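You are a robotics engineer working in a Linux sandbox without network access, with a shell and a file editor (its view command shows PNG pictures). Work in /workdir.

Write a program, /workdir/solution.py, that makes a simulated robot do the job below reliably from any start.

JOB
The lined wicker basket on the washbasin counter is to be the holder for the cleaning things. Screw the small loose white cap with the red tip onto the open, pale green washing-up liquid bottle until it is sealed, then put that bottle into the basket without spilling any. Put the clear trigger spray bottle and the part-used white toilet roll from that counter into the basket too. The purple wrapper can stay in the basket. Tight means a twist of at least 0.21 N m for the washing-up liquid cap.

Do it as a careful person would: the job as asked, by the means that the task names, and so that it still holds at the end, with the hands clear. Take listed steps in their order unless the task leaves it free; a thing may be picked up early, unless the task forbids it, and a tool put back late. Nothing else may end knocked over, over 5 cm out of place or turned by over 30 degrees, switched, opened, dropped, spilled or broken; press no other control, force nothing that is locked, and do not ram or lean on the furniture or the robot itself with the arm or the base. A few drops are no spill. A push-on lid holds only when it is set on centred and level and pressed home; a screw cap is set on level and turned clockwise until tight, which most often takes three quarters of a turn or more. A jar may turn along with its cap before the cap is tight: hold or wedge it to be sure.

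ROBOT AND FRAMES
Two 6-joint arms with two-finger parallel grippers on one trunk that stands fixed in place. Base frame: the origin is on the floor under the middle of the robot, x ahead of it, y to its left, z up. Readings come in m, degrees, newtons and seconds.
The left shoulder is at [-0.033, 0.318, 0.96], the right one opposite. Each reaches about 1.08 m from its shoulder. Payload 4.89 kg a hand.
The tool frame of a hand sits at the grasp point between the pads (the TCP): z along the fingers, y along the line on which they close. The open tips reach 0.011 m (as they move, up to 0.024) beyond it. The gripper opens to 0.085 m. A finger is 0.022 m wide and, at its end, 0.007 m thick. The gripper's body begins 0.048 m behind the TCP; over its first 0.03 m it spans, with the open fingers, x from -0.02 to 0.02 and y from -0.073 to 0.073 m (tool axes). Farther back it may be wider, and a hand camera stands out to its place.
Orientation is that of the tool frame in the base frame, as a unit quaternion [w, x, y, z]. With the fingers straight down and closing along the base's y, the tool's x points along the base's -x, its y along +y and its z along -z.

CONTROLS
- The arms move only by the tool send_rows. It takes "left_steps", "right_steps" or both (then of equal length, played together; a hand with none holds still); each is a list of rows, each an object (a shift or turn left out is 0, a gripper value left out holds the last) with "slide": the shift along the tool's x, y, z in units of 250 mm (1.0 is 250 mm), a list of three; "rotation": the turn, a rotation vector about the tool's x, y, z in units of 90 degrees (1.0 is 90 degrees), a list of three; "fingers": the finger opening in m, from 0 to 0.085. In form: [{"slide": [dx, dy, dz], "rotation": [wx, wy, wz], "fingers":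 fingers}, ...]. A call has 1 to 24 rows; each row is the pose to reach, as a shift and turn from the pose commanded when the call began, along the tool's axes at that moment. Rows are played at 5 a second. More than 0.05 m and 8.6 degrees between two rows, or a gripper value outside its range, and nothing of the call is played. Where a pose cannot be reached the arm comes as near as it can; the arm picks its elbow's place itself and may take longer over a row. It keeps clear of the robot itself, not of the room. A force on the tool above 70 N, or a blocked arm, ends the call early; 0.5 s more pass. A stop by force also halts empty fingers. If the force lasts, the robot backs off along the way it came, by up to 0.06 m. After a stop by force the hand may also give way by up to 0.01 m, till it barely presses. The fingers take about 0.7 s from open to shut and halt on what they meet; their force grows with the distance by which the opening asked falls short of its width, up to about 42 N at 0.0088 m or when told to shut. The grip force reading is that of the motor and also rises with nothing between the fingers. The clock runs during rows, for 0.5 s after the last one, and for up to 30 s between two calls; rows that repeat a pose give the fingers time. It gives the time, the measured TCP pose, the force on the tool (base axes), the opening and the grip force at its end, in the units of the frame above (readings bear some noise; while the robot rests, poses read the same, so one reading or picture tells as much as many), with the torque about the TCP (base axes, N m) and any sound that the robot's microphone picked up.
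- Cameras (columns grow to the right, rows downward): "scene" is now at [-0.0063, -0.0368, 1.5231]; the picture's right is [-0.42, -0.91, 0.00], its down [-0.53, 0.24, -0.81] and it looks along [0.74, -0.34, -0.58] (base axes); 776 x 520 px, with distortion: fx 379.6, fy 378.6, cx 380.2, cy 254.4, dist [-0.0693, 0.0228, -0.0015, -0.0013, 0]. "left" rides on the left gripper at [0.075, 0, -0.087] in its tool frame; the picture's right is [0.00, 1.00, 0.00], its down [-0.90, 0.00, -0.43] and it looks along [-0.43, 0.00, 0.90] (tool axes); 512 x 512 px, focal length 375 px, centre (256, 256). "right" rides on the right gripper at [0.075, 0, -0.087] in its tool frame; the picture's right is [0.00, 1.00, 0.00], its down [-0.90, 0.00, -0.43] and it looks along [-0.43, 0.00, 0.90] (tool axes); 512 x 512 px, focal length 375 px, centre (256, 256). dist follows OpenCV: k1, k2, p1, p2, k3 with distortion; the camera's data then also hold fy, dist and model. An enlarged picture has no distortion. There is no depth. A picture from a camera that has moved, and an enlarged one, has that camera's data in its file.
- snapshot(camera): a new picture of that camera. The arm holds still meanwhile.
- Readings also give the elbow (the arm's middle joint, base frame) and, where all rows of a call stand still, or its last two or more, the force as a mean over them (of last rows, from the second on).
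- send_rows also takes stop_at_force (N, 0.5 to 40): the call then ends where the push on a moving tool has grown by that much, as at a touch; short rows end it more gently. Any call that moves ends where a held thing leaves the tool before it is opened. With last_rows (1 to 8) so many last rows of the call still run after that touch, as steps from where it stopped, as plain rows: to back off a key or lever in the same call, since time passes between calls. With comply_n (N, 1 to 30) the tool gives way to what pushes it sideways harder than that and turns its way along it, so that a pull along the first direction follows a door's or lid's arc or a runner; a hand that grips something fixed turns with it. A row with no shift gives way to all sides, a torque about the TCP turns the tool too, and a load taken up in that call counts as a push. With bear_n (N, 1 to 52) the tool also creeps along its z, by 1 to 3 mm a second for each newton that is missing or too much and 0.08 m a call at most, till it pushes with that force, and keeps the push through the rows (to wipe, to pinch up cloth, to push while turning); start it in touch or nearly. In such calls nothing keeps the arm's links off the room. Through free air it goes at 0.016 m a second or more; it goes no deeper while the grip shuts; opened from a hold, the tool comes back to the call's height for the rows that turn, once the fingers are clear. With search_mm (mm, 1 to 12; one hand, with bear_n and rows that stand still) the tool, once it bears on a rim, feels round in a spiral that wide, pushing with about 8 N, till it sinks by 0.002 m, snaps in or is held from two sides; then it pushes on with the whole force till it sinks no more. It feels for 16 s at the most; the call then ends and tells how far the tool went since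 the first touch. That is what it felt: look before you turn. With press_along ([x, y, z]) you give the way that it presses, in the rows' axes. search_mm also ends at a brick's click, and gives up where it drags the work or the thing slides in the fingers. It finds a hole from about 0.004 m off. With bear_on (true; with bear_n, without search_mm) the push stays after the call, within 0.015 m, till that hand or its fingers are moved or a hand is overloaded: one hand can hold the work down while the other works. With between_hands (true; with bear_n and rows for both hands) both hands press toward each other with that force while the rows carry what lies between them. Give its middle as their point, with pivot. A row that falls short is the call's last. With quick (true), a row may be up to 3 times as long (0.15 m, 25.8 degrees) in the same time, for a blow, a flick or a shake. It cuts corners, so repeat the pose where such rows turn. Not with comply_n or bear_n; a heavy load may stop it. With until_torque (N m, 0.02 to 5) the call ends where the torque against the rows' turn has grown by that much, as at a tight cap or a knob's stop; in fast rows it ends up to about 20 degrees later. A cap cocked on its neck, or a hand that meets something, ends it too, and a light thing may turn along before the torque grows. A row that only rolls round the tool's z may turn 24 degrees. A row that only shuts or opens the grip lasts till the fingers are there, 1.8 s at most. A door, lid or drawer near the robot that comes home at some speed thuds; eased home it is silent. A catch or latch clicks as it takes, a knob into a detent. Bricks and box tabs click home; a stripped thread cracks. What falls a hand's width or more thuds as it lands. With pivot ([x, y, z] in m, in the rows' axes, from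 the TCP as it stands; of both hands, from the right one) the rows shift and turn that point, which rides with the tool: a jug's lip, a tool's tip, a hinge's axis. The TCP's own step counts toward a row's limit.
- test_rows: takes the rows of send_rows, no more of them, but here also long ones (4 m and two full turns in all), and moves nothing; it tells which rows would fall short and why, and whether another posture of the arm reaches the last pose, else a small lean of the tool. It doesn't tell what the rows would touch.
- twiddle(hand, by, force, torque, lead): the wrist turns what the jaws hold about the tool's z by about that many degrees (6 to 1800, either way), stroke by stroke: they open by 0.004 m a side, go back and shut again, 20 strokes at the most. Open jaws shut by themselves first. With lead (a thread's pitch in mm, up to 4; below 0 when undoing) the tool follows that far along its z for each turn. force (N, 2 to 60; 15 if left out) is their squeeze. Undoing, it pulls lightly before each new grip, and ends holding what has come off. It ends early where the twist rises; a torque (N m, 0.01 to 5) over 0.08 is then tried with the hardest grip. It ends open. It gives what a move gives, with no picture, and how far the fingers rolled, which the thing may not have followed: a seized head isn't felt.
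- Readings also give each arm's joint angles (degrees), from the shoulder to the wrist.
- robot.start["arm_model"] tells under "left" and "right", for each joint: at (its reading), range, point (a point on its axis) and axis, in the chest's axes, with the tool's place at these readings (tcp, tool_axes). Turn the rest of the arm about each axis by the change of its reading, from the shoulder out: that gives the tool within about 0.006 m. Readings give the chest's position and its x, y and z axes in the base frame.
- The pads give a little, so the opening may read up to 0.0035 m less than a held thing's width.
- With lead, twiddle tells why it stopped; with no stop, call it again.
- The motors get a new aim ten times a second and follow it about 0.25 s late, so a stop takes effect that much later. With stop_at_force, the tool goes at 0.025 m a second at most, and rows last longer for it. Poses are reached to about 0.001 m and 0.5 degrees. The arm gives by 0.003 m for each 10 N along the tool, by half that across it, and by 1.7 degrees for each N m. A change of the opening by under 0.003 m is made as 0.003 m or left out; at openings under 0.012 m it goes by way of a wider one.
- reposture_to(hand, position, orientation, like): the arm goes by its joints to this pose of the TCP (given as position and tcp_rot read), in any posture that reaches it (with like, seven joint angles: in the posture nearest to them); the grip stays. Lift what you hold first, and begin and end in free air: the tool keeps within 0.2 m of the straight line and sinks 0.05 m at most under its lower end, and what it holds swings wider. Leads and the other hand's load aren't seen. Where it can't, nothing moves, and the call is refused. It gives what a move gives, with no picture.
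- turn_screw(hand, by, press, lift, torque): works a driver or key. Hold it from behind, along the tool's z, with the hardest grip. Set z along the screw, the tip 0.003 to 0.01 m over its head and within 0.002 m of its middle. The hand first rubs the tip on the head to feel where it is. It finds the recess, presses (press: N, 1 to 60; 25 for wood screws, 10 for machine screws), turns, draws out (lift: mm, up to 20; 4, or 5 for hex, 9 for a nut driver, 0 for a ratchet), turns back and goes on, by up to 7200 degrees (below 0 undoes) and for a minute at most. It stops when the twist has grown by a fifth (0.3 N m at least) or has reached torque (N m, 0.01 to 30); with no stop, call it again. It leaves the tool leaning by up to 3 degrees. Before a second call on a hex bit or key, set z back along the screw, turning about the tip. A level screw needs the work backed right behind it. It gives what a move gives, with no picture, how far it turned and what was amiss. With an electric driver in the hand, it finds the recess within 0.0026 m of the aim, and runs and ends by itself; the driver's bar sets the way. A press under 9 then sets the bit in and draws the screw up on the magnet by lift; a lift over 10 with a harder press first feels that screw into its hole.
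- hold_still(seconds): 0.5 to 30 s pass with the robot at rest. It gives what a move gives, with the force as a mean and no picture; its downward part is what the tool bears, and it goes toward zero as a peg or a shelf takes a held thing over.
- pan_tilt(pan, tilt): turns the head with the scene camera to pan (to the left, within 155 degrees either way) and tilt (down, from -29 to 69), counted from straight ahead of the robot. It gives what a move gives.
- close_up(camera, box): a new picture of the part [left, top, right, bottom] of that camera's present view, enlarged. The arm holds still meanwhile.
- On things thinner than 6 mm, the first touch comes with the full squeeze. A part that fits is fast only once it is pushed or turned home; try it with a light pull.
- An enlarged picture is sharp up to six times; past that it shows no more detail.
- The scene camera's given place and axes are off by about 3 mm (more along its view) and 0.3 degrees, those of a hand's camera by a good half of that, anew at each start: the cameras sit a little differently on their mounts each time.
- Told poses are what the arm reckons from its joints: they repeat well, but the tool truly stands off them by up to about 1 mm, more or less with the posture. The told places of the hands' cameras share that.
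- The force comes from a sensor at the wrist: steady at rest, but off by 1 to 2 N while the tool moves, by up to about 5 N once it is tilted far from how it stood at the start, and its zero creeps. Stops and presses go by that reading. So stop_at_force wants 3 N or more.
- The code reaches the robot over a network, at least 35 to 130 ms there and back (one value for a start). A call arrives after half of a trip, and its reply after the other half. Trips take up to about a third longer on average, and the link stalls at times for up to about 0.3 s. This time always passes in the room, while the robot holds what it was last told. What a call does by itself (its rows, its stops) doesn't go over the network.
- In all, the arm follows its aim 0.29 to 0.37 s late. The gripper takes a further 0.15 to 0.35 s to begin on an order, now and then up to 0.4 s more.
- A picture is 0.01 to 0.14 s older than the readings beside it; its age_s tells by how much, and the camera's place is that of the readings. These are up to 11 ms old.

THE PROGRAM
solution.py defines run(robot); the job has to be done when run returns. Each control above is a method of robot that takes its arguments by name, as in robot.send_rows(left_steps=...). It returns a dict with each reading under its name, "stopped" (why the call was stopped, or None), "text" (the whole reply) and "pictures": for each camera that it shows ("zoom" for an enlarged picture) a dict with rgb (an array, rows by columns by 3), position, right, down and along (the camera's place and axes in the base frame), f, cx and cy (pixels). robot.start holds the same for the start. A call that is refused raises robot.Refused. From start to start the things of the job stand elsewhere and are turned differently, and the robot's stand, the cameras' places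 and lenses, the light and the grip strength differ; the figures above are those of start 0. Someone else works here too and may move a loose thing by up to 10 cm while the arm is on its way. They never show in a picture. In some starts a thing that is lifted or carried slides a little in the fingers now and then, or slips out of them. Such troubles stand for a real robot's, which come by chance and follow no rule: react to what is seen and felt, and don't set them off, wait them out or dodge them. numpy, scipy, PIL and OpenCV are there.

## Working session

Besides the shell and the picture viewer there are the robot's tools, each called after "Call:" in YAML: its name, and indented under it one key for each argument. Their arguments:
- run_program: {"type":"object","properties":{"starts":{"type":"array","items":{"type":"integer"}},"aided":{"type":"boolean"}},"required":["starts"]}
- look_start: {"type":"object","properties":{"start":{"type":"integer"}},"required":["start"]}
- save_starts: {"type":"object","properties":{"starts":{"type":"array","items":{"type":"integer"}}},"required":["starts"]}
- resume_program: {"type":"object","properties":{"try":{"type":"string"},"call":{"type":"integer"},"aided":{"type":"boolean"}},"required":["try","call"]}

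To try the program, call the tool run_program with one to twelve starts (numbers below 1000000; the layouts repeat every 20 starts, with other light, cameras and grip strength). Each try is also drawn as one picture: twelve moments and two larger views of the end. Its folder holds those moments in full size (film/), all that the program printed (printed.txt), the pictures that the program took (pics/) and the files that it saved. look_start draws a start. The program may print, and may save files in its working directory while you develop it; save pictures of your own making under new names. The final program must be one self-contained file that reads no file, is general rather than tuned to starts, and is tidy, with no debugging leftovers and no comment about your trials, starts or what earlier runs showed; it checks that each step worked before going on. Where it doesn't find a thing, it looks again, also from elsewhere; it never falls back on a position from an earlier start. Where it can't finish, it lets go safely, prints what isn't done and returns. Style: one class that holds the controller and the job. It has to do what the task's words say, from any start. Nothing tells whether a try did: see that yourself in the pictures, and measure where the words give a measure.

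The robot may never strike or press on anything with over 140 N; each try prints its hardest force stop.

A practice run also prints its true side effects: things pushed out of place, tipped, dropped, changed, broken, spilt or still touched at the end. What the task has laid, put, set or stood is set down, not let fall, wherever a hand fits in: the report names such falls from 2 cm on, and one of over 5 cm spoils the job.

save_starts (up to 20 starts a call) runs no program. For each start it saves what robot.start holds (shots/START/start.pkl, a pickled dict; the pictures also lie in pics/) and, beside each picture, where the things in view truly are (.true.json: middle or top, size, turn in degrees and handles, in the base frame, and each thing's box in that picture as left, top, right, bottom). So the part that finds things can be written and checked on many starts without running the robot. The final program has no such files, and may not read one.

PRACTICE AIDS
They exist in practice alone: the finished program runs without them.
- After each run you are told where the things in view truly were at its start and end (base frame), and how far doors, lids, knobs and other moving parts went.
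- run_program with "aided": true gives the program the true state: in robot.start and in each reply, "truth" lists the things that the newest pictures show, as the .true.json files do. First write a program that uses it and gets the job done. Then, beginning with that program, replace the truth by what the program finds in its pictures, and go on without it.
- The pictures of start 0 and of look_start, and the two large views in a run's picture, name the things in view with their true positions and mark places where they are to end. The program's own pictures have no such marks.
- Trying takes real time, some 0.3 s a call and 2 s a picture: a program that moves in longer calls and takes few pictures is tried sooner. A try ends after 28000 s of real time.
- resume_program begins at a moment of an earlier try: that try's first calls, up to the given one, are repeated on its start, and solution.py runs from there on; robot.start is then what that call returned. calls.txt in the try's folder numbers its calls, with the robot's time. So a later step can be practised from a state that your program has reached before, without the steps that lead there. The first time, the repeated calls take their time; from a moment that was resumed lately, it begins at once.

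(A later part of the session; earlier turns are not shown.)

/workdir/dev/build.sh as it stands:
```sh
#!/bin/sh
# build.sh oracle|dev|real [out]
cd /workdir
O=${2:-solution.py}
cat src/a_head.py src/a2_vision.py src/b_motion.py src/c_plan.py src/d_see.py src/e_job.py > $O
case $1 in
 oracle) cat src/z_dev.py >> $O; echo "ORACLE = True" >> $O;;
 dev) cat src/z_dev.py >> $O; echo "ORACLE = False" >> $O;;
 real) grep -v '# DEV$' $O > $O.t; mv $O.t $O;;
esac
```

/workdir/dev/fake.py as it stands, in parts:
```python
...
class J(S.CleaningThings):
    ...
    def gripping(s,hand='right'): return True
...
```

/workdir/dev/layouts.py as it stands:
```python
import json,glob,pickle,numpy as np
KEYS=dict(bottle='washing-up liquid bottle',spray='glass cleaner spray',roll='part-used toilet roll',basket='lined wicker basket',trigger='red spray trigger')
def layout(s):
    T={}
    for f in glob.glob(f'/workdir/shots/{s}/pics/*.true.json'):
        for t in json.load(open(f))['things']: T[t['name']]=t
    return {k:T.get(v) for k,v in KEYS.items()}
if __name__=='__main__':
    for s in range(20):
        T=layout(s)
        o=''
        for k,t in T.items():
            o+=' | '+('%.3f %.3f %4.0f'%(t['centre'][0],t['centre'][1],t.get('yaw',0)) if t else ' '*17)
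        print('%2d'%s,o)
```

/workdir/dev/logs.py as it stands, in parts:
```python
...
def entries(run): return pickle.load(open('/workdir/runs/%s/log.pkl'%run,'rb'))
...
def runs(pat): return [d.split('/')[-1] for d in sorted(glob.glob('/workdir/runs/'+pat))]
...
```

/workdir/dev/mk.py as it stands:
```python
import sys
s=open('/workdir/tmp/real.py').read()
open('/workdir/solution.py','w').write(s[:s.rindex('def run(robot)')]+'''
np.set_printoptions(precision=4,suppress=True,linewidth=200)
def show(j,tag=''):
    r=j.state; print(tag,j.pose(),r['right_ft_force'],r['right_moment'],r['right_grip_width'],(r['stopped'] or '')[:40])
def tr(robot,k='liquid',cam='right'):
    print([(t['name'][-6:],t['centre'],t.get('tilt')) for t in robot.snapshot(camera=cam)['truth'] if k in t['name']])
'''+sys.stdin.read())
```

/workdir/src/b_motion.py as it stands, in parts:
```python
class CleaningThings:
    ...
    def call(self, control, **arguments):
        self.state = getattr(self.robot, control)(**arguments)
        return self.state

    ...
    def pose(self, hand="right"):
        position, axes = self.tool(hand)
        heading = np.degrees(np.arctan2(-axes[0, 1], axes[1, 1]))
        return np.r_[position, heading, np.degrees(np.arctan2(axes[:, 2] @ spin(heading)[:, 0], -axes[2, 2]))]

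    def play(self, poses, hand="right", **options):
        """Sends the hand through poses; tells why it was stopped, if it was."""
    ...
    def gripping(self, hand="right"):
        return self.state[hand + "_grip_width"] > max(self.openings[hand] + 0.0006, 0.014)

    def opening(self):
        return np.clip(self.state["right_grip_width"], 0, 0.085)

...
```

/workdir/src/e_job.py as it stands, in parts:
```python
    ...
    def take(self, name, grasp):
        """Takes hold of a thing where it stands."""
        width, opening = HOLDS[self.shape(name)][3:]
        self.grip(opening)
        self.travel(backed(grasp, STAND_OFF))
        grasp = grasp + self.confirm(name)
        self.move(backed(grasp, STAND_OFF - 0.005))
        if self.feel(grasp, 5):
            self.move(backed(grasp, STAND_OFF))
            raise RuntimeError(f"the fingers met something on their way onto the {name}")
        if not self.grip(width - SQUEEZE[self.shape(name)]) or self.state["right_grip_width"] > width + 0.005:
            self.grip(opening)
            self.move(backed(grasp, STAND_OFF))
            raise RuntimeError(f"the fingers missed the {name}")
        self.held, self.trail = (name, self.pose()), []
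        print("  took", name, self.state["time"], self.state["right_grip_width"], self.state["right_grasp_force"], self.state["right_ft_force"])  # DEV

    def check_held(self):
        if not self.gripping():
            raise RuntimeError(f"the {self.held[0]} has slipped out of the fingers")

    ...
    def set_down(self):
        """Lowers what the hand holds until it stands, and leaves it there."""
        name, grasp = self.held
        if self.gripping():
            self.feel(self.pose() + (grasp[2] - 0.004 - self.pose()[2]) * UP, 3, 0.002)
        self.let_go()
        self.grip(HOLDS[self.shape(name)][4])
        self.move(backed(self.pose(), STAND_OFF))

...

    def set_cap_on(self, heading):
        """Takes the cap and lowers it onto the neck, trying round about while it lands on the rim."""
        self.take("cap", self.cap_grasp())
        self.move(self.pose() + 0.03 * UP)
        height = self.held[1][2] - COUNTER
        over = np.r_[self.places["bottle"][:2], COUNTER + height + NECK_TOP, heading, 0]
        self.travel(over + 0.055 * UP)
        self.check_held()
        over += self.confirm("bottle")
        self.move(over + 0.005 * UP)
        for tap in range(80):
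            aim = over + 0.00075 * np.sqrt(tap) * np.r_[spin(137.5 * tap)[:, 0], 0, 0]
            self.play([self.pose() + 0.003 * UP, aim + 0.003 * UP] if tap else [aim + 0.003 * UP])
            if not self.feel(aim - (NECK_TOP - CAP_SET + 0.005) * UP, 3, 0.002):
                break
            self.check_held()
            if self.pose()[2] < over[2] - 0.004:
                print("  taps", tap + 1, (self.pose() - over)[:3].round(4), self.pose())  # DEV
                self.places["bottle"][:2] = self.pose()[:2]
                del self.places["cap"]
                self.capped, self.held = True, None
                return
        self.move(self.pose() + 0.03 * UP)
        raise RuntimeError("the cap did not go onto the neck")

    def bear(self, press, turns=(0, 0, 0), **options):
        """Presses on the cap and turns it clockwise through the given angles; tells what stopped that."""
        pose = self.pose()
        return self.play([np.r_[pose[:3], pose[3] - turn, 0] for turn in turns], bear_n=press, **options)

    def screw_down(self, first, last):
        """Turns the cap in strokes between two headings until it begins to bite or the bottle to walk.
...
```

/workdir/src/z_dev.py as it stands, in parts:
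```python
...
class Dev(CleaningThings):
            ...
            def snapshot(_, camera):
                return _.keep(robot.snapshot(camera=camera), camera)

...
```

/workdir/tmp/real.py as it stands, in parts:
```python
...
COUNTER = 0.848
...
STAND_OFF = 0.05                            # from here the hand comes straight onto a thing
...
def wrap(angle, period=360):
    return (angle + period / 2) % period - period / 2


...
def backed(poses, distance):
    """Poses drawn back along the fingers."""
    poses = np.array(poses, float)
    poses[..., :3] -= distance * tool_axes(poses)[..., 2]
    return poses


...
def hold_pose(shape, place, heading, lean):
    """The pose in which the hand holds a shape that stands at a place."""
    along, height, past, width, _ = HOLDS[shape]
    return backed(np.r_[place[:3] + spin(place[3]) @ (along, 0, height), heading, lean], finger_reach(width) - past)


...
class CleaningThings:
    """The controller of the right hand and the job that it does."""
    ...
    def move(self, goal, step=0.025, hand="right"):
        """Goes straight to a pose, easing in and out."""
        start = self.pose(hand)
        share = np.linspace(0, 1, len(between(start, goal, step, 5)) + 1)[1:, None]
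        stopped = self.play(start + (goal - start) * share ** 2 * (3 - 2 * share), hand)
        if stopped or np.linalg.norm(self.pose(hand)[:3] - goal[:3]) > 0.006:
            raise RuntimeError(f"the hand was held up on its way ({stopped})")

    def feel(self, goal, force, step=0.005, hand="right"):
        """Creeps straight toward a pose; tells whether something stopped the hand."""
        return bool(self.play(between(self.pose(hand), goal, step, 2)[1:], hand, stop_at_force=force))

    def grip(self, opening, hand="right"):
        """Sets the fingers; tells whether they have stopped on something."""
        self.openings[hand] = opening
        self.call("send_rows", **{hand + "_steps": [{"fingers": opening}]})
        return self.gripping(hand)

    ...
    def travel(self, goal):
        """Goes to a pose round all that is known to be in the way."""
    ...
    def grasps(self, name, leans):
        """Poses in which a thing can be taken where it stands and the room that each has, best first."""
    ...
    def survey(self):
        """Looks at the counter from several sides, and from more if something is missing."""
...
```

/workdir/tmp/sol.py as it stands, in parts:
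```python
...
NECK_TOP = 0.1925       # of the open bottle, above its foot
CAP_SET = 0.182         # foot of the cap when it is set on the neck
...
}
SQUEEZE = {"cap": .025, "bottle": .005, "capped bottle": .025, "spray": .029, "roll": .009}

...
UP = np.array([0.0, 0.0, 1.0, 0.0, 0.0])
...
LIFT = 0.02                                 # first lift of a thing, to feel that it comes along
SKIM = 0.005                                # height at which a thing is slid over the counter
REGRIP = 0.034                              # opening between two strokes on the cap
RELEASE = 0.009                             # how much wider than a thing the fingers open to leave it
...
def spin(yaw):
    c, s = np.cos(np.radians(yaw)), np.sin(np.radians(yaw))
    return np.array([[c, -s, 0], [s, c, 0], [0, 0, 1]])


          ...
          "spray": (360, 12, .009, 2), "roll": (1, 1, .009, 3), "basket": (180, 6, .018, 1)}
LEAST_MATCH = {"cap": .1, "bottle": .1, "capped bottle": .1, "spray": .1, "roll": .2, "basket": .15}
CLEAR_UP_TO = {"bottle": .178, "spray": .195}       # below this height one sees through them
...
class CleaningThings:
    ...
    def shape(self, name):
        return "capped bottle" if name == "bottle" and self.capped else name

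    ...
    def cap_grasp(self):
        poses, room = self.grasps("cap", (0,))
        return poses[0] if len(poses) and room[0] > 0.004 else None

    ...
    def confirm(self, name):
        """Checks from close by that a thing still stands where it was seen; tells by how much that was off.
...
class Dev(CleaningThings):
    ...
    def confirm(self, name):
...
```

```bash
cd /workdir && for f in runs/0[12]*/full.txt; do awk -v f=$f '/taps/{capped=1} /confirm:bottle/{c=$0} /took bottle/ && !capped {print f, $0, "|", c; p=1; next} p&&/survey|Trouble/{print "      ->", substr($0,1,90); p=0}' $f; done | cut -c1-220 | head -60; cat shots/14/*.true.json 2>/dev/null | head -5; ls shots | head -30
```

```text
runs/023_start301/full.txt   took bottle 211.0 0.0182 24.5 [0.4, 0.0, 0.5] |    confirm:bottle bottle m0.41 [ 0.872 -0.422] err 1.5 0.2 y-2
      ->    survey28 basket m0.48 [ 0.708 -0.227] err 0.8 -1.1 y0
runs/023_start309/full.txt   took bottle 91.7 0.0156 6.3 [-2.8, -0.3, 0.0] |    confirm:bottle bottle m0.37 [ 0.866 -0.429] err -1.3 -0.8 y-10
      ->    survey14 basket m0.47 [ 0.705 -0.226] err -2.2 0.4 y0
runs/026_start321/full.txt   took bottle 100.1 0.0188 10.4 [-0.4, -1.0, 1.2] |    confirm:bottle bottle m0.44 [ 0.869 -0.42 ] err -1.0 2.2 y-2
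      ->    survey14 basket m0.45 [ 0.706 -0.226] err -0.7 -0.5 y2
runs/026_start322/full.txt   took bottle 95.4 0.0191 20.5 [0.1, 0.3, 0.3] |    confirm:bottle bottle m0.44 [ 0.869 -0.456] err 1.7 -1.3 y-4
      ->    survey14 basket m0.45 [ 0.739 -0.203] err 1.7 -2.1 y-0
runs/026_start326/full.txt   took bottle 93.7 0.0181 12.2 [0.5, -0.3, 1.4] |    confirm:bottle bottle m0.29 [ 0.861 -0.451] err -1.5 1.5 y6
      ->    survey14 basket m0.39 [ 0.72  -0.205] err -2.2 0.8 y-0
runs/026_start331/full.txt   took bottle 36.4 0.0195 26.2 [-0.4, -0.5, 0.3] |    confirm:bottle bottle m0.23 [ 0.84  -0.349] err 0.7 0.2 y-8
      ->    survey7 basket m0.47 [ 0.732 -0.203] err 2.5 -0.8 y0
runs/026_start334/full.txt   took bottle 36.8 0.0176 11.5 [0.3, 0.0, -0.3] |    confirm:bottle bottle m0.21 [ 0.863 -0.325] err -0.9 -0.3 y-16
      -> Trouble: the hand was held up on its way (stopped in row 2 (right hand): the held thing le
runs/026_start339/full.txt   took bottle 36.9 0.0176 22.7 [-0.8, 0.4, 1.2] |    confirm:bottle bottle m0.32 [ 0.865 -0.38 ] err 2.1 -2.7 y-10
      ->    survey7 basket m0.44 [ 0.708 -0.23 ] err 1.1 -4.1 y2
runs/027_start321/full.txt   took bottle 94.9 0.0181 10.1 [-0.1, -0.7, 1.3] |    confirm:bottle bottle m0.38 [ 0.871 -0.42 ] err 0.8 1.8 y-6
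      ->    survey14 basket m0.45 [ 0.707 -0.226] err -0.1 -0.2 y2
runs/027_start334/full.txt   took bottle 34.6 0.0176 11.6 [0.4, -1.1, -0.4] |    confirm:bottle bottle m0.19 [ 0.866 -0.321] err 1.7 4.4 y-16
      -> Trouble: the hand was held up on its way (stopped in row 2 (right hand): the held thing le
0
1
10
1005
104
1054
11
12
13
14
15
16
17
18
19
2
20
2026
271838
3
3047
31417
4
40068
41
5
50089
5175
6
600010
```

```bash
cd /workdir && dev/build.sh real tmp/real.py && python dev/mk.py <<'EOF'
def run(robot):
    j=CleaningThings(robot)
    j.survey()
    def truth():
        t=[t for t in robot.snapshot(camera='right')['truth'] if 'liquid bottle' in t['name']][0]
        return np.array([*t['centre'][:2],COUNTER,t['yaw']]),t
    j.grip(.036)
    for lean in (0,20,30):
        P,R=j.grasps('bottle',(lean,))
        g=P[0]
        j.travel(backed(g,STAND_OFF))
        p,t=truth(); print(t)
        j.places['bottle']=p
        for past in (-1,2,5,8,11,14):
            p,t=truth()
            g=backed(hold_pose('bottle',p,g[3],lean),.005-past/1000)
            j.move(backed(g,.02))
            hit=j.feel(g,4)
            j.grip(.0144)
            print(lean,past,'hit',hit,'yawrel',round(wrap(g[3]-p[3],180)),p[:2],j.state['right_grip_width'],j.state['right_grasp_force'],j.state['right_ft_force'])
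            j.grip(.036)
        j.move(backed(g,STAND_OFF))
EOF
```

```text
(no output)
```

Call:
run_program:
  starts: [0]
  aided: true

```text
start 0: the program ran to its end; ended at 143 s after 112 calls; force stops 0; side effects: none; picture: runs/031_start0/film.png
truly, at the start (base frame, m): washing-up liquid bottle middle [0.817, -0.377, 0.944], turned -130.0 degrees; lined wicker basket middle [0.707, -0.226, 0.948], turned -180.0 degrees; glass cleaner spray middle [0.769, -0.48, 0.978], turned 5.0 degrees; part-used toilet roll middle [0.667, -0.372, 0.896], turned -179.0 degrees; red spray trigger middle [0.729, -0.484, 1.068], turned to -0.0 degrees (shut 0.0, open 22.0); dark teal towel middle [0.494, 0.342, 1.288], its own corners [[0.611, 0.316, 0.894], [0.387, 0.371, 0.885], [0.361, 0.341, 1.284], [0.593, 0.293, 1.274]], 7% lying open
truly, at the end (base frame, m): washing-up liquid bottle middle [0.819, -0.375, 0.944], turned -162.0 degrees; lined wicker basket middle [0.707, -0.226, 0.948], turned -180.0 degrees; glass cleaner spray middle [0.769, -0.48, 0.978], turned 5.0 degrees; part-used toilet roll middle [0.667, -0.372, 0.896], turned -179.0 degrees; red spray trigger middle [0.729, -0.484, 1.068], turned to -0.0 degrees (shut 0.0, open 22.0); purple toilet roll pack middle [0.707, -0.228, 0.928]; washing-up liquid cap middle [0.62, -0.48, 0.867], turned -180.0 degrees; blue tap lever middle [0.849, -0.704, 1.248], turned to 0.0 degrees (shut 0.0, open 90.0); dark teal towel middle [0.494, 0.342, 1.288], its own corners [[0.611, 0.316, 0.894], [0.387, 0.371, 0.885], [0.361, 0.341, 1.284], [0.593, 0.293, 1.274]], 7% lying open
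truly, parts that move: red spray trigger turns from 0 (shut) to 22 (open) degrees: -0 at the start, -0 to -0 on the way, -0 at the end; hot tap knob turns from 0 (shut) to 90 (open) degrees: 0 at the start, 0 to 0 on the way, 0 at the end; blue tap lever turns from 0 (shut) to 90 (open) degrees: 0 at the start, 0 to 0 on the way, 0 at the end
{'name': 'washing-up liquid bottle', 'centre': [0.817, -0.377, 0.944], 'size': [0.07, 0.045, 0.192], 'yaw': -130.0, 'tilt': 0, 'foot_top_z': [0.848, 1.04]}
0 -1 hit False yawrel -50 [ 0.817 -0.377] 0.0157 4.1 [-0.9, -0.2, -0.2]
0 2 hit False yawrel -39 [ 0.817 -0.377] 0.0157 3.6 [-0.7, 0.4, -0.5]
0 5 hit False yawrel -39 [ 0.817 -0.377] 0.0157 4.6 [-0.3, 0.3, -0.3]
0 8 hit False yawrel -39 [ 0.817 -0.377] 0.0157 4.2 [-0.3, -0.6, -0.4]
0 11 hit False yawrel -39 [ 0.817 -0.377] 0.0157 4.5 [-0.9, -0.2, -0.3]
0 14 hit False yawrel -39 [ 0.817 -0.377] 0.0157 4.3 [-0.6, -0.2, 3.3]
{'name': 'washing-up liquid bottle', 'centre': [0.817, -0.377, 0.944], 'size': [0.07, 0.045, 0.192], 'yaw': -142.0, 'tilt': 0, 'foot_top_z': [0.848, 1.04]}
20 -1 hit False yawrel -38 [ 0.817 -0.377] 0.0157 4.2 [-0.6, -0.1, 0.0]
20 2 hit False yawrel -38 [ 0.817 -0.377] 0.0157 4.2 [-1.0, -0.6, -0.3]
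20 5 hit False yawrel -38 [ 0.817 -0.377] 0.0157 4.2 [-1.6, -1.5, -0.2]
20 8 hit False yawrel -38 [ 0.817 -0.377] 0.0157 3.9 [-0.7, -0.7, 0.0]
20 11 hit False yawrel -38 [ 0.817 -0.377] 0.015 1.9 [0.2, 0.2, 3.0]
20 14 hit False yawrel -31 [ 0.818 -0.377] 0.0147 2.7 [-2.2, -1.1, 5.7]
{'name': 'washing-up liquid bottle', 'centre': [0.82, -0.376, 0.944], 'size': [0.07, 0.045, 0.192], 'yaw': -159.0, 'tilt': 0, 'foot_top_z': [0.848, 1.04]}
30 -1 hit False yawrel -21 [ 0.82  -0.376] 0.0147 0.2 [-1.1, -1.4, 0.0]
30 2 hit False yawrel -21 [ 0.82  -0.376] 0.0147 0.0 [-1.5, -0.8, -0.8]
30 5 hit False yawrel -21 [ 0.82  -0.376] 0.0147 0.0 [-1.5, -0.3, -0.1]
30 8 hit False yawrel -21 [ 0.82  -0.376] 0.0147 0.2 [-1.0, -1.6, 1.2]
30 11 hit False yawrel -21 [ 0.82  -0.376] 0.0157 3.5 [-1.5, -1.8, 2.8]
30 14 hit False yawrel -20 [ 0.82  -0.376] 0.0164 6.5 [-2.1, -1.2, 6.5]
```

```bash
cd /workdir && dev/build.sh dev tmp/sol.py && cat > tmp/slides.py <<'EOF'
import sys; sys.path.insert(0,'/workdir/dev')
from logs import *
np.set_printoptions(precision=1,suppress=True,linewidth=200)
for r in runs('0[12]*'):
    try: L=entries(r)
    except Exception: continue
    for l in L:
        if l['held'] and l['held'][0]=='cap' and l['truth']:
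            for t in l['truth']:
                if 'liquid cap' in t['name']:
                    p,A=l['tool']
                    print(r,round(l['time']),'tool xyz',1000*(np.array(t['centre'])-p)@A,'tilt',t.get('tilt'),'w',l.get('opening'))
EOF
python tmp/slides.py
```

```text
Traceback (most recent call last):
  File "/workdir/tmp/slides.py", line 8, in <module>
    if l['held'] and l['held'][0]=='cap' and l['truth']:
       ~^^^^^^^^
KeyError: 'held'
```

```bash
cd /workdir && sed -i "s/if l\['held'\] and/if l.get('held') and/" tmp/slides.py && python tmp/slides.py
```

```text
020_start200 41 tool xyz [ 0.3 -0.6  6.6] tilt 0 w None
020_start201 153 tool xyz [-1.6 -0.4  6.7] tilt 0 w None
020_start202 133 tool xyz [ 1.6 -0.5  7.7] tilt 0 w None
020_start203 40 tool xyz [ 0.7 -0.2  7.3] tilt 0 w None
020_start204 42 tool xyz [ 2.  -0.5  3.9] tilt 0 w None
020_start205 47 tool xyz [ 0.4 -0.4  6.4] tilt 0 w None
022_start200 51 tool xyz [-1.2 -0.3  6.9] tilt 0 w None
022_start205 57 tool xyz [ 0.4 -0.1  7.1] tilt 0 w None
023_start300 48 tool xyz [-1.8  0.1  7.1] tilt 0 w None
023_start301 268 tool xyz [-1.   0.2  6.5] tilt 0 w None
023_start307 46 tool xyz [ 0.  -0.1 13.1] tilt 1 w None
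023_start309 150 tool xyz [-2.2  0.2  6.6] tilt 0 w None
026_start321 152 tool xyz [-2.5 -0.1 14.4] tilt 0 w 0.0248
026_start322 152 tool xyz [-1.9  0.8  7.2] tilt 0 w 0.0248
026_start323 47 tool xyz [0.2 1.  6.4] tilt 1 w 0.0248
026_start324 46 tool xyz [0.3 0.3 2.5] tilt 0 w 0.0244
026_start325 51 tool xyz [-0.3  0.2  7.2] tilt 0 w 0.0248
026_start326 150 tool xyz [-1.7  0.4  6.2] tilt 1 w 0.0248
026_start328 52 tool xyz [-0.1 -0.4  7.4] tilt 0 w 0.025
026_start330 55 tool xyz [2.3 0.5 6.6] tilt 0 w 0.0248
026_start331 91 tool xyz [ 1.1 -0.   5.9] tilt 0 w 0.0248
026_start337 52 tool xyz [-1.1  0.6  5.8] tilt 0 w 0.0248
026_start339 93 tool xyz [-1.6  0.5  6.5] tilt 1 w 0.0248
027_start321 148 tool xyz [-0.4  0.   2.7] tilt 1 w 0.0244
027_start324 44 tool xyz [0.6 0.4 4.3] tilt 0 w 0.0244
```

```bash
cd /workdir && grep -H "taps" runs/02*/full.txt | cut -c1-120; grep -h "  down" runs/023*/full.txt runs/026*/full.txt | cut -c1-100 | awk '{printf "%s | ", $0; if (NR%2==0) print ""}' | head -30; cat runs/028_start321/printed.txt | cut -c1-200 | head -30; cat runs/029_start324/printed.txt | cut -c1-200 | head -30
```

```text
runs/022_start200/full.txt:  taps 3 [ 0.0003 -0.0008 -0.0099] [ 0.8163 -0.3775  1.0572 49.7984  0.1039]
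runs/022_start205/full.txt:  taps 18 [-0.0031  0.0004 -0.0099] [  0.8152  -0.3761   1.0569 109.9504  -0.0561]
runs/023_start300/full.txt:  taps 3 [-0.0004 -0.0011 -0.01  ] [ 0.8152 -0.379   1.057  49.6955  0.4008]
runs/023_start301/full.txt:  taps 3 [-0.0005 -0.0016 -0.0098] [ 0.8243 -0.4528  1.057  50.4146 -0.0976]
runs/023_start307/full.txt:  taps 17 [ 0.0031  0.0021 -0.0045] [ 0.7671 -0.3754  1.0635 50.0546 -0.2562]
runs/023_start309/full.txt:  taps 6 [ 0.0008 -0.0009 -0.0097] [ 0.8225 -0.3624  1.0572 50.0543 -0.0622]
runs/026_start322/full.txt:  taps 23 [-0.003   0.0014 -0.0103] [ 0.8212 -0.3759  1.0574 49.5425 -0.096 ]
runs/026_start323/full.txt:  taps 1 [-0.0003 -0.0001 -0.0102] [ 0.8155 -0.3763  1.0566 50.3109  0.0424]
runs/026_start324/full.txt:  taps 1 [ 0.0001 -0.0001 -0.0041] [ 0.7919 -0.3525  1.0625 50.0546 -0.0485]
runs/026_start325/full.txt:  taps 1 [ 0.0003  0.0008 -0.0099] [  0.8177  -0.3759   1.0572 109.9502   0.0658]
runs/026_start326/full.txt:  taps 3 [-0.0004 -0.0009 -0.0101] [ 0.8236 -0.3762  1.0562 39.7704 -0.1468]
runs/026_start328/full.txt:  taps 8 [-0.0006 -0.0019 -0.0102] [  0.8167  -0.3771   1.0573 110.523   -0.1883]
runs/026_start330/full.txt:  taps 1 [ 0.0008 -0.     -0.0096] [  0.8148  -0.3755   1.0571 109.6969  -0.0659]
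runs/026_start331/full.txt:  taps 2 [-0.0004  0.0001 -0.0098] [ 0.8306 -0.3461  1.0562 50.0545 -0.1038]
runs/026_start337/full.txt:  taps 1 [-0.0008  0.0007 -0.0103] [  0.8167  -0.3773   1.0562 110.2035   0.1311]
runs/026_start339/full.txt:  taps 4 [ 0.001   0.0013 -0.0101] [ 0.827  -0.3753  1.0568 50.158   0.3113]
runs/027_start321/full.txt:  taps 3 [ 0.0009 -0.0006 -0.013 ] [ 0.8256 -0.422   1.0536 50.0543  0.1592]
runs/027_start324/full.txt:  taps 5 [-0.0015 -0.0003 -0.0067] [ 0.7902 -0.352   1.0602 49.902   0.1594]
  down [-0.0002 -0.0003  0.004   0.228   0.1281] [0.6, 0.3, 1.0] 0.0248 |   down [-0.     -0.0001  0.0082  0.074   0.0125] [0.9, -0.6, -1.4] 0.026 | 
  down [ 0.0004 -0.0006  0.0005 -0.0603  0.0656] [0.2, 0.0, -0.5] 0.0608 |   down [ 0.0001 -0.001   0.0009  0.0607  0.1223] [0.7, 0.0, 1.0] 0.0247 | 
  down [-0.0002 -0.0003  0.0009  0.0455  0.1743] [0.1, 0.5, -1.3] 0.0258 |   down [ 0.0007 -0.0007 -0.0001  0.2154  0.1664] [-0.4, 0.4, 0.2] 0.0612 | 
  down [ 0.0004  0.0003  0.0007 -0.3058  0.5444] [0.2, 1.7, 0.8] 0.0247 |   down [0.0003 0.0001 0.0007 0.0704 0.0256] [-0.3, 2.7, -0.9] 0.0258 | 
  down [-0.0004 -0.0002 -0.0006  0.059   0.0019] [-0.2, 1.0, 0.3] 0.0604 |   down [ 0.0003 -0.0007  0.0014  0.3665  0.1275] [0.9, -2.1, 3.0] 0.0248 | 
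  down [ 0.0002  0.0002  0.0009  0.0619 -0.0873] [-0.8, -1.1, -2.3] 0.026 |   down [ 0.0002  0.0003  0.0002 -0.0908  0.0435] [-0.2, -0.8, -0.6] 0.0608 | 
  down [-0.0002  0.0007  0.0011  0.005  -0.1368] [-0.9, -0.2, 0.8] 0.0248 |   down [-0.0001  0.0003  0.018  -0.2908 -0.0407] [-0.6, 0.0, -1.9] 0.026 | 
  down [ 0.0005 -0.0003 -0.0003  0.0186  0.3593] [-0.2, -0.3, 0.2] 0.0616 |   down [-0.0003  0.     -0.0001 -0.0789  0.2498] [0.6, -0.1, 1.4] 0.0248 | 
  down [ 0.0009  0.0004  0.0009 -0.2576  0.3883] [-0.7, -0.2, -1.6] 0.026 |   down [-0.0002 -0.0009  0.0006 -0.3502  0.3414] [-0.5, -0.4, -0.3] 0.0616 | 
  down [-0.0002 -0.0004  0.0043  0.0486  0.2233] [-0.9, 1.5, 1.2] 0.0248 |   down [ 0.0001 -0.0004  0.0012 -0.0366 -0.1989] [-0.7, 0.9, -1.8] 0.026 | 
  down [ 0.0001 -0.0002  0.0002  0.0179  0.0971] [0.0, 0.1, -0.5] 0.0612 |   down [-0.     -0.0003 -0.0016 -0.1229 -0.094 ] [-0.1, 0.1, 1.1] 0.0248 | 
  down [-0.     -0.0001  0.0055  0.3092 -0.0307] [1.4, -0.3, -0.4] 0.0261 |   down [-0.0003  0.0007 -0.0002  0.1198 -0.1349] [0.6, 0.5, -0.5] 0.0607 | 
  down [-0.0004  0.0003  0.0001  0.411   0.2461] [-0.8, 0.8, 0.5] 0.0248 |   down [ 0.0005 -0.0003  0.0036  0.1568 -0.0014] [-0.1, 0.5, 0.1] 0.0259 | 
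  down [ 0.0003  0.0005 -0.0005  0.3077  0.113 ] [-0.6, -0.2, 0.1] 0.0613 |   down [-0.0014 -0.0005  0.001  -0.2679  0.2658] [0.3, -0.1, 1.8] 0.025 | 
  down [-0.0006  0.0004  0.0005  0.1129  0.1744] [-0.3, 0.1, -1.0] 0.0261 |   down [ 0.0003  0.0005  0.0002 -0.3183  0.1177] [-0.2, 0.0, 0.9] 0.0616 | 
  down [-0.0004  0.0004 -0.0024 -0.0514  0.0423] [-0.3, 0.2, 1.2] 0.0248 |   down [-0.0003 -0.0003  0.0012  0.1341 -0.071 ] [-0.5, 1.3, -1.1] 0.0259 | 
  down [-0.0006 -0.0001  0.0002 -0.3672 -0.1322] [-0.4, -0.6, 0.0] 0.0612 |   down [ 0.0006 -0.0001 -0.0008  0.2989 -0.0041] [1.0, -0.3, 1.0] 0.0248 | 
  down [ 0.0002 -0.0005  0.0011  0.1134  0.2791] [-0.3, 0.2, -0.2] 0.026 |   down [-0.0004  0.0008  0.     -0.0681  0.0371] [-0.4, -0.2, -0.8] 0.0609 | 
  down [0.0001 0.0006 0.0009 0.1346 0.1016] [0.4, -0.1, -0.4] 0.0248 |   down [ 0.0009  0.0004  0.0009 -0.2051 -0.1952] [0.1, -1.6, -1.9] 0.026 | 
  down [-0.0002  0.0001  0.0005 -0.3417  0.1067] [0.2, -0.1, -0.9] 0.0612 |   down [ 0.0013  0.0001  0.0006 -0.2413  0.1282] [0.6, 0.1, 2.5] 0.0248 | 
  down [-0.0005 -0.0001  0.0013 -0.2368  0.1484] [-0.4, 0.1, -1.8] 0.026 |   down [-0.0004 -0.0005  0.0002 -0.0104  0.152 ] [-0.7, -1.2, 1.6] 0.0608 | 
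 [ 0.8256 -0.4219  1.0536 50.0545  0.0554] [0.0, 0.6, 1.7] [-0.02, -0.02, -0.01] 0.0244 stopped in row 10 (right hand): the forc
[('bottle', [0.827, -0.421, 0.944], 1), ('id cap', [0.826, -0.422, 1.05], 1)]
up [ 0.8249 -0.4229  1.0557 50.0545  0.0554] [0.1, 0.9, -1.1] [-0.12, 0.0, 0.0] 0.0244 
up [ 0.825  -0.4228  1.0587 50.0545 -0.0069] [-0.6, 0.4, -0.9] [-0.06, -0.09, -0.01] 0.0244 
up [ 0.825  -0.4227  1.0618 50.0545  0.0554] [-0.4, 0.3, -0.9] [-0.02, -0.05, -0.01] 0.0244 
up [ 0.8253 -0.4226  1.0655 50.0545  0.0554] [-0.6, 0.4, -0.9] [-0.05, -0.08, 0.0] 0.0244 
up [ 0.8252 -0.4226  1.0696 50.0545 -0.0069] [-0.9, 0.4, -1.9] [-0.06, -0.13, -0.02] 0.0244 
[('bottle', [0.826, -0.421, 0.96], 1), ('id cap', [0.826, -0.422, 1.066], 1)]
 [ 0.7901 -0.3521  1.0601 49.902   0.1594] [-0.5, 0.3, 0.8] [-0.06, -0.04, 0.02] 0.0244 stopped in row 8 (right hand): the force
[('bottle', [0.792, -0.35, 0.944], 0), ('id cap', [0.79, -0.353, 1.06], 1)]
up [ 0.7899 -0.3517  1.0629 50.4144 -0.0061] [0.1, 0.3, -0.4] [-0.03, 0.0, 0.01] 0.0244 
up [ 0.7899 -0.3517  1.0661 50.3107  0.0063] [0.1, -0.1, -0.1] [0.01, 0.01, 0.01] 0.0244 
up [ 0.7899 -0.3516  1.0697 50.3107 -0.0063] [-0.5, 0.3, -0.2] [-0.06, -0.1, -0.02] 0.0244 
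up [ 0.7897 -0.3518  1.072  50.3107  0.0063] [0.2, -0.1, -0.5] [0.01, 0.0, 0.01] 0.0244 
up [ 0.7897 -0.3518  1.0759 50.3107 -0.0063] [0.0, 0.0, -0.5] [0.0, -0.03, 0.01] 0.0244 
[('bottle', [0.792, -0.35, 0.944], 0), ('id cap', [0.789, -0.352, 1.076], 1)]
```

```bash
cd /workdir && grep -n -B6 -A4 "Trouble:" runs/020_start204/full.txt | cut -c1-220 | head -50; grep -l "slipped\|left the tool" runs/*/full.txt runs/*/printed.txt; cat runs/020_start204/calls.txt | sed -n 55,75p | cut -c1-200
```

```text
runs/026_start334/full.txt
runs/027_start334/full.txt
runs/020_start204/printed.txt
runs/026_start334/printed.txt
runs/027_start334/printed.txt
55 91.8 s send_rows
56 93.0 s send_rows
57 94.9 s send_rows
58 96.1 s send_rows
59 98.8 s send_rows
60 100.2 s send_rows
61 101.4 s send_rows
62 102.5 s hold_still
63 103.6 s hold_still
64 104.8 s hold_still
65 106.1 s send_rows
66 107.5 s send_rows
67 113.1 s send_rows
68 114.9 s send_rows
69 116.0 s send_rows
70 120.6 s send_rows
71 121.8 s hold_still
72 122.9 s hold_still
73 124.0 s hold_still
74 125.4 s send_rows
75 126.8 s send_rowsgrep: runs/020_start204/full.txt: No such file or directory
```

```bash
cd /workdir && grep -n -B5 -A4 "Trouble" runs/020_start204/printed.txt | cut -c1-220 | head -40
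```

```text
35-  stroke 490 [ 0.8116 -0.345   1.0452 46.2619 -0.0297] 0.203 0.007 25.5
36-   twist 0.123 48 [ 0.8125 -0.345   1.0451 46.5174  0.0295] [-2.2, -0.2, 45.8]
37-  stroke 494 [ 0.8125 -0.345   1.0451 46.5174  0.0295] 0.123 0.017 25.8
38-   twist 0.153 48 [ 0.8118 -0.3454  1.0452 46.1552  0.2869] [-1.9, -0.5, 42.9]
39-  stroke 497 [ 0.8118 -0.3454  1.0452 46.1552  0.2869] 0.153 0.007 25.9
40:Trouble: the cap does not get tight
41-   survey7 basket m0.36 [ 0.6586 -0.1851  0.848   0.    ] err -5.4 -2.1 y0
42-   survey7 roll m0.82 [ 0.6495 -0.4095  0.848  -1.25  ] err 1.5 1.5 y-0
43-   survey7 spray m0.14 [ 0.8308 -0.3322  0.848  30.    ] err 72.8 110.8 y-164
44-   survey7 bottle m0.39 [ 0.8137 -0.3455  0.848   7.5   ] err 3.7 3.5 y8
--
64-  grasp bottle [ 0.8337 -0.3223  1.0527  0.     20.    ]
65-   confirm:bottle bottle m0.50 [  0.8426  -0.3228   0.848  116.25  ] err 2.6 0.2 y8
66-  took 0.0248 25.7 [-1.6, 0.2, -0.1]
67-  lifted 0.0248 25.8 [-1.3, 0.0, -3.3]
68-  goal 0.0183 [ 0.708  -0.1519  1.0631 63.8101 20.1492]
69:Trouble: the hand was held up on its way (stopped in row 6 (right hand): the held thing left the tool; the commanded pose is now the measured one)
70:Trouble: the bottle has slipped out of the fingers
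71-   survey18 basket m0.35 [ 0.6634 -0.1851  0.848   0.    ] err -0.6 -2.1 y0
72-   survey18 roll m0.81 [ 0.6495 -0.4095  0.848   0.25  ] err 1.5 1.5 y0
73-   survey18 spray m0.27 [  0.7621  -0.4423   0.848  195.    ] err 4.1 0.7 y1
74-   survey18 bottle m0.50 [  0.8517  -0.3215   0.848  123.75  ] err 1.7 2.5 y2
--
96-   survey32 roll m0.81 [ 0.6493 -0.4098  0.848   1.25  ] err 1.3 1.2 y0
97-   survey32 spray m0.21 [  0.7108  -0.2215   0.859  180.    ] err 3.8 1.5 y0
98-   survey32 bottle m0.47 [ 0.7137 -0.1476  0.859  -3.75  ] err 3.7 2.4 y-2
99-  grasp roll [  0.6512  -0.4098   0.9499   0.     -10.    ]
100-   confirm:roll roll m0.64 [ 0.6488 -0.4098  0.848   1.25  ] err 0.8 1.2 y0
101:Trouble: the fingers missed the roll
102-   survey38 basket m0.32 [ 0.6637 -0.1851  0.848   1.5   ] err -0.3 -2.1 y2
103-   survey38 roll m0.80 [ 0.6495 -0.4087  0.848   0.25  ] err 1.5 1.3 y0
104-   survey38 spray m0.22 [  0.7116  -0.2209   0.859  180.    ] err 4.6 2.1 y0
105-   survey38 bottle m0.47 [ 0.713 -0.147  0.859 -7.5  ] err 3.0 3.0 y-6
106-  grasp roll [  0.6514  -0.4087   0.9499   0.     -10.    ]
107-   confirm:roll roll m0.65 [ 0.649  -0.4092  0.848   0.25  ] err 1.0 0.8 y0
108:Trouble: the fingers missed the roll
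109-   survey44 basket m0.34 [ 0.664  -0.1851  0.848   1.5   ] err 0.0 -2.1 y2
110-   survey44 roll m0.81 [ 0.6498 -0.4087  0.848   0.5   ] err 1.8 1.3 y-0
111-   survey44 spray m0.21 [  0.7108  -0.2208   0.859  177.    ] err 3.8 2.2 y-3
112-   survey44 bottle m0.45 [ 0.7125 -0.1481  0.859  -3.75  ] err 2.5 1.9 y-2
```

```bash
cd /workdir && cp -r src tmp/src_ctx4 && python - <<'EOF'
import re
def sub(f,a,b):
    s=open(f).read(); assert s.count(a)==1,(f,a,s.count(a)); open(f,'w').write(s.replace(a,b))
sub('src/a_head.py','"bottle": .005, "capped','"bottle": .011, "capped')
sub('src/a_head.py','SKIM = 0.005 ','SKIM = 0.01  ')
sub('src/a_head.py','REGRIP = 0.034 ','''SLIP = 0.012                            # how far a thing may have shifted in the fingers
HANGING = 1.2                           # N; a load that shows that the bottle hangs on its cap
REGRIP = 0.034 ''')
sub('src/a2_vision.py','"roll": .2,','"roll": .35,')
sub('src/b_motion.py','''        return self.state[hand + "_grip_width"] > max(self.openings[hand] + 0.0006, 0.014)
''','''        return self.state[hand + "_grip_width"] > max(self.openings[hand] + 0.0006, 0.006)

    def borne(self, pose):
        """Goes to a pose close by and tells the weight that the hand bears there."""
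        self.play([pose])
        return -self.call("hold_still", seconds=1)["right_ft_force"][2]
''')
sub('src/e_job.py','''        if not self.grip(width - SQUEEZE[self.shape(name)]) or self.state["right_grip_width"] > width + 0.005:
''','''        if not (self.grip(width - SQUEEZE[self.shape(name)]) and -0.01 < self.opening() - width < 0.005):
''')
sub('src/e_job.py','(grasp[2] - 0.004 - self.pose()[2])','(grasp[2] - SLIP - self.pose()[2])')
s=open('src/e_job.py').read()
a=s.index('    def set_cap_on'); b=s.index('    def bear(')
s=s[:a]+'''    def set_cap_on(self, heading):
        """Takes the cap and lowers it onto the neck, trying round about while it lands on the rim.
        It is on once the thread holds the bottle's weight."""
        self.take("cap", self.cap_grasp())
        self.move(self.pose() + 0.03 * UP)
        over = np.r_[self.places["bottle"][:2], self.held[1][2] + NECK_TOP, heading, 0]
        self.travel(over + 0.055 * UP)
        self.check_held()
        over += self.confirm("bottle")
        self.move(over + SLIP * UP)
        unladen = self.borne(self.pose())
        for tap in range(80):
            aim = over + 0.00075 * np.sqrt(tap) * np.r_[spin(137.5 * tap)[:, 0], 0, 0]
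            self.play([aim + (self.pose()[2] - aim[2]) * UP])
            if not self.feel(aim - (NECK_TOP - CAP_SET + SLIP) * UP, 3, 0.002):
                break
            self.check_held()
            touch = self.pose()
            weight = self.borne(touch + 0.005 * UP) - unladen
            print("   tap", tap, (1000 * (touch - over)[:3]).round(1), round(weight, 2), round(unladen, 2))  # DEV
            if weight > HANGING:
                print("  taps", tap + 1, (1000 * (touch - over)[:3]).round(1), round(weight, 2))  # DEV
                self.feel(touch, 3, 0.002)
                self.places["bottle"][:2] = touch[:2]
                del self.places["cap"]
                self.capped, self.held = True, None
                return
        self.move(self.pose() + 0.04 * UP)
        raise RuntimeError("the cap did not go onto the neck")

'''+s[b:]
open('src/e_job.py','w').write(s)
EOF
dev/build.sh dev tmp/sol.py && dev/build.sh dev && (time python dev/fake.py 1 2 6 9 11 14 19) 2>&1 | tail -30 | cut -c1-200
```

```text
Traceback (most recent call last):
  File "/workdir/dev/fake.py", line 50, in <module>
    for n in map(int,sys.argv[1:]): trial(places_of(n),n)
                                    ~~~~~^^^^^^^^^^^^^^^^
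  File "/workdir/dev/fake.py", line 48, in trial
    j.run(); print(tag,'%.0fs'%(time.time()-t),'OK' if not j.undone() else 'FAIL',' | '.join(j.log[:9]),set(out) or '',flush=True)
    ~~~~~^^
  File "/workdir/tmp/sol.py", line 998, in run
    self.screw_on()
    ~~~~~~~~~~~~~^^
  File "/workdir/tmp/sol.py", line 902, in screw_on
    self.set_cap_on(arc[0])
    ~~~~~~~~~~~~~~~^^^^^^^^
  File "/workdir/tmp/sol.py", line 845, in set_cap_on
    unladen = self.borne(self.pose())
  File "/workdir/tmp/sol.py", line 462, in borne
    return -self.call("hold_still", seconds=1)["right_ft_force"][2]
            ~~~~~~~~~^^^^^^^^^^^^^^^^^^^^^^^^^
  File "/workdir/tmp/sol.py", line 415, in call
    self.state = getattr(self.robot, control)(**arguments)
                 ~~~~~~~^^^^^^^^^^^^^^^^^^^^^
AttributeError: type object 'R' has no attribute 'hold_still'

real	0m26.060s
user	0m26.171s
sys	0m0.080s
```

```bash
cd /workdir && cat dev/fake.py
```

```text
"""kinematic stand-in for the robot, to try the planning offline"""
import sys,time,numpy as np
sys.path.insert(0,'/workdir/dev'); sys.path.insert(0,'/workdir/tmp')
import sol as S
from layouts import layout
np.set_printoptions(precision=3,suppress=True,linewidth=160)
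class J(S.CleaningThings):
    def __init__(s,places):
        class R:
            start={'right_grip_width':.085,'right_grasp_force':0,'right_ft_force':0,'time':0}
            class Refused(Exception): pass
        super().__init__(R); s.places=places; s.p=np.array([0.3965,-0.396,1.28,0,0.]); s.log=[]
    def pose(s,hand='right'): return s.p.copy()
    def move(s,g,step=0,hand='right'):
        if hand=='right': s.p=np.array(g,float)
    def park(s): pass
    def play(s,poses,**k): s.p=np.array(poses[-1])
    def confirm(s,n): return np.zeros(5)
    def feel(s,g,f,step=0):
        s.p=np.array(g,float)
        if s.held and s.held[0]=='cap': s.p[2]+=.005; return True
        if s.held: s.p[2]+=.004 if f==3 else .012*(s.held[0]!='roll'); return True
        return False
    def gripping(s,hand='right'): return True
    def grip(s,o):
        s.state['right_grip_width']=o; return True
    def take(s,name,grasp):
        hold=s.shape(name)
        s.grip(S.HOLDS[hold][4]); s.travel(S.backed(grasp,S.STAND_OFF)); s.p=grasp.copy(); s.grip(S.HOLDS[hold][3]); s.held=name,grasp.copy(); s.trail=[]
        s.log.append('%s h%d l%d r%.0f'%(hold[:8],grasp[3],grasp[4],1000*s.grasp_room(name,grasp[None],s.obstacles(name))[0]))
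    def let_go(s):
        n=s.held[0]; super().let_go(); s.log[-1]+='>h%d r%.0f'%(s.p[3],1000*s.clearance(s.p,s.balls(),s.obstacles(n))[0])
        if s.stowed(n): s.places[n][2]=S.COUNTER+.011
        else: s.log[-1]+=' at %s'%s.places[n][:2]
    def survey(s):
        for p in S.VIEWPOINTS[0]: s.travel(np.array(p,float))
    def screw_down(s,a,b):
        s.log.append('arc %d..%d'%(a,b)); s.run_down=True; s.grip(.04); s.p=S.backed(s.p,.05)
    def tighten(s):
        stroke=s.last_stroke(s.held[1])
        s.travel(stroke[0]); s.sealed=True; s.log[-1]+=' m%d%s'%(stroke[0,3],'' if S.arm_balls(stroke)[2].all() else '!')
def places_of(n):
    T=layout(n); P={k:np.array([*t['centre'][:2],S.COUNTER,t['yaw']],float) for k,t in T.items() if k!='trigger'}
    P['basket'][3]=S.wrap(P['basket'][3],180); P['cap']=np.array([.62,-.48,S.COUNTER,0]); return P
def trial(P,tag):
    j=J(P); t=time.time(); out=[]
    S.print=lambda *a,**k: out.append(' '.join(map(str,a))) if 'Trouble:' in str(a[0]) else None
    j.run(); print(tag,'%.0fs'%(time.time()-t),'OK' if not j.undone() else 'FAIL',' | '.join(j.log[:9]),set(out) or '',flush=True)
if __name__=='__main__':
    for n in map(int,sys.argv[1:]): trial(places_of(n),n)
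```

```bash
cd /workdir && python - <<'EOF'
s=open('dev/fake.py').read()
s=s.replace("    def gripping(s,","    def borne(s,p):\n        s.w=getattr(s,'w',0)+2; return s.w\n    def gripping(s,")
s=s.replace("s.p[2]+=.004 if f==3","s.p[2]+=S.SLIP if f==3")
open('dev/fake.py','w').write(s)
EOF
(python dev/fake.py 1 2 6 9 & python dev/fake.py 11 14 19; wait) 2>&1 | tail -30 | cut -c1-260
```

```text
11 8s OK bottle h0 l10 r22>h0 r21 at [ 0.825 -0.345] | cap h-30 l0 r9 | arc 50..-40 | capped b h-40 l20 r17 m4>h40 r18 | spray h18 l30 r25>h1 r25 | roll h0 l10 r25>h1 r6 
14 14s OK bottle h-20 l20 r15>h-20 r14 at [ 0.825 -0.36 ] | cap h-40 l0 r17 | arc 50..-40 | capped b h-50 l30 r11 m-10>h35 r19 | spray h-65 l30 r25>h8 r25 | roll h30 l10 r19>h2 r6 
19 8s OK bottle h0 l20 r18>h0 r25 at [ 0.825 -0.375] | cap h50 l0 r5 | arc 50..-40 | capped b h20 l20 r25 m100>h-25 r17 | spray h-8 l30 r25>h0 r25 | roll h10 l10 r16>h-1 r6 
1 37s OK spray h75 l0 r25>h75 r25 at [ 0.75 -0.39] | bottle h20 l20 r9>h20 r10 at [ 0.825 -0.45 ] | cap h100 l0 r18 | arc 50..-40 | capped b h-10 l30 r10 m33>h78 r19 | spray h75 l40 r19>h0 r25 | roll h30 l10 r15>h1 r6 
2 15s OK spray h14 l0 r25>h14 r25 at [ 0.75 -0.45] | bottle h-30 l20 r10>h-30 r15 at [ 0.825 -0.375] | cap h-40 l0 r19 | arc 50..0 | capped b h-30 l30 r17 m34>h80 r25 | spray h14 l40 r25>h11 r25 | roll h10 l10 r20>h10 r6 
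6 16s OK spray h14 l0 r25>h14 r25 at [ 0.735 -0.45 ] | bottle h-30 l20 r15>h-30 r14 at [ 0.825 -0.375] | cap h50 l0 r10 | arc 50..-20 | capped b h-40 l20 r19 m3>h25 r18 | spray h14 l30 r25>h-13 r25 | roll h0 l10 r25>h-13 r6 
9 9s OK spray h14 l0 r25>h14 r25 at [ 0.75 -0.45] | bottle h-30 l20 r9>h-30 r15 at [ 0.825 -0.375] | cap h-40 l0 r8 | arc 50..0 | capped b h-60 l40 r18 m58>h93 r6 | spray h14 l30 r25>h0 r25 | roll h20 l10 r21>h1 r6 
```

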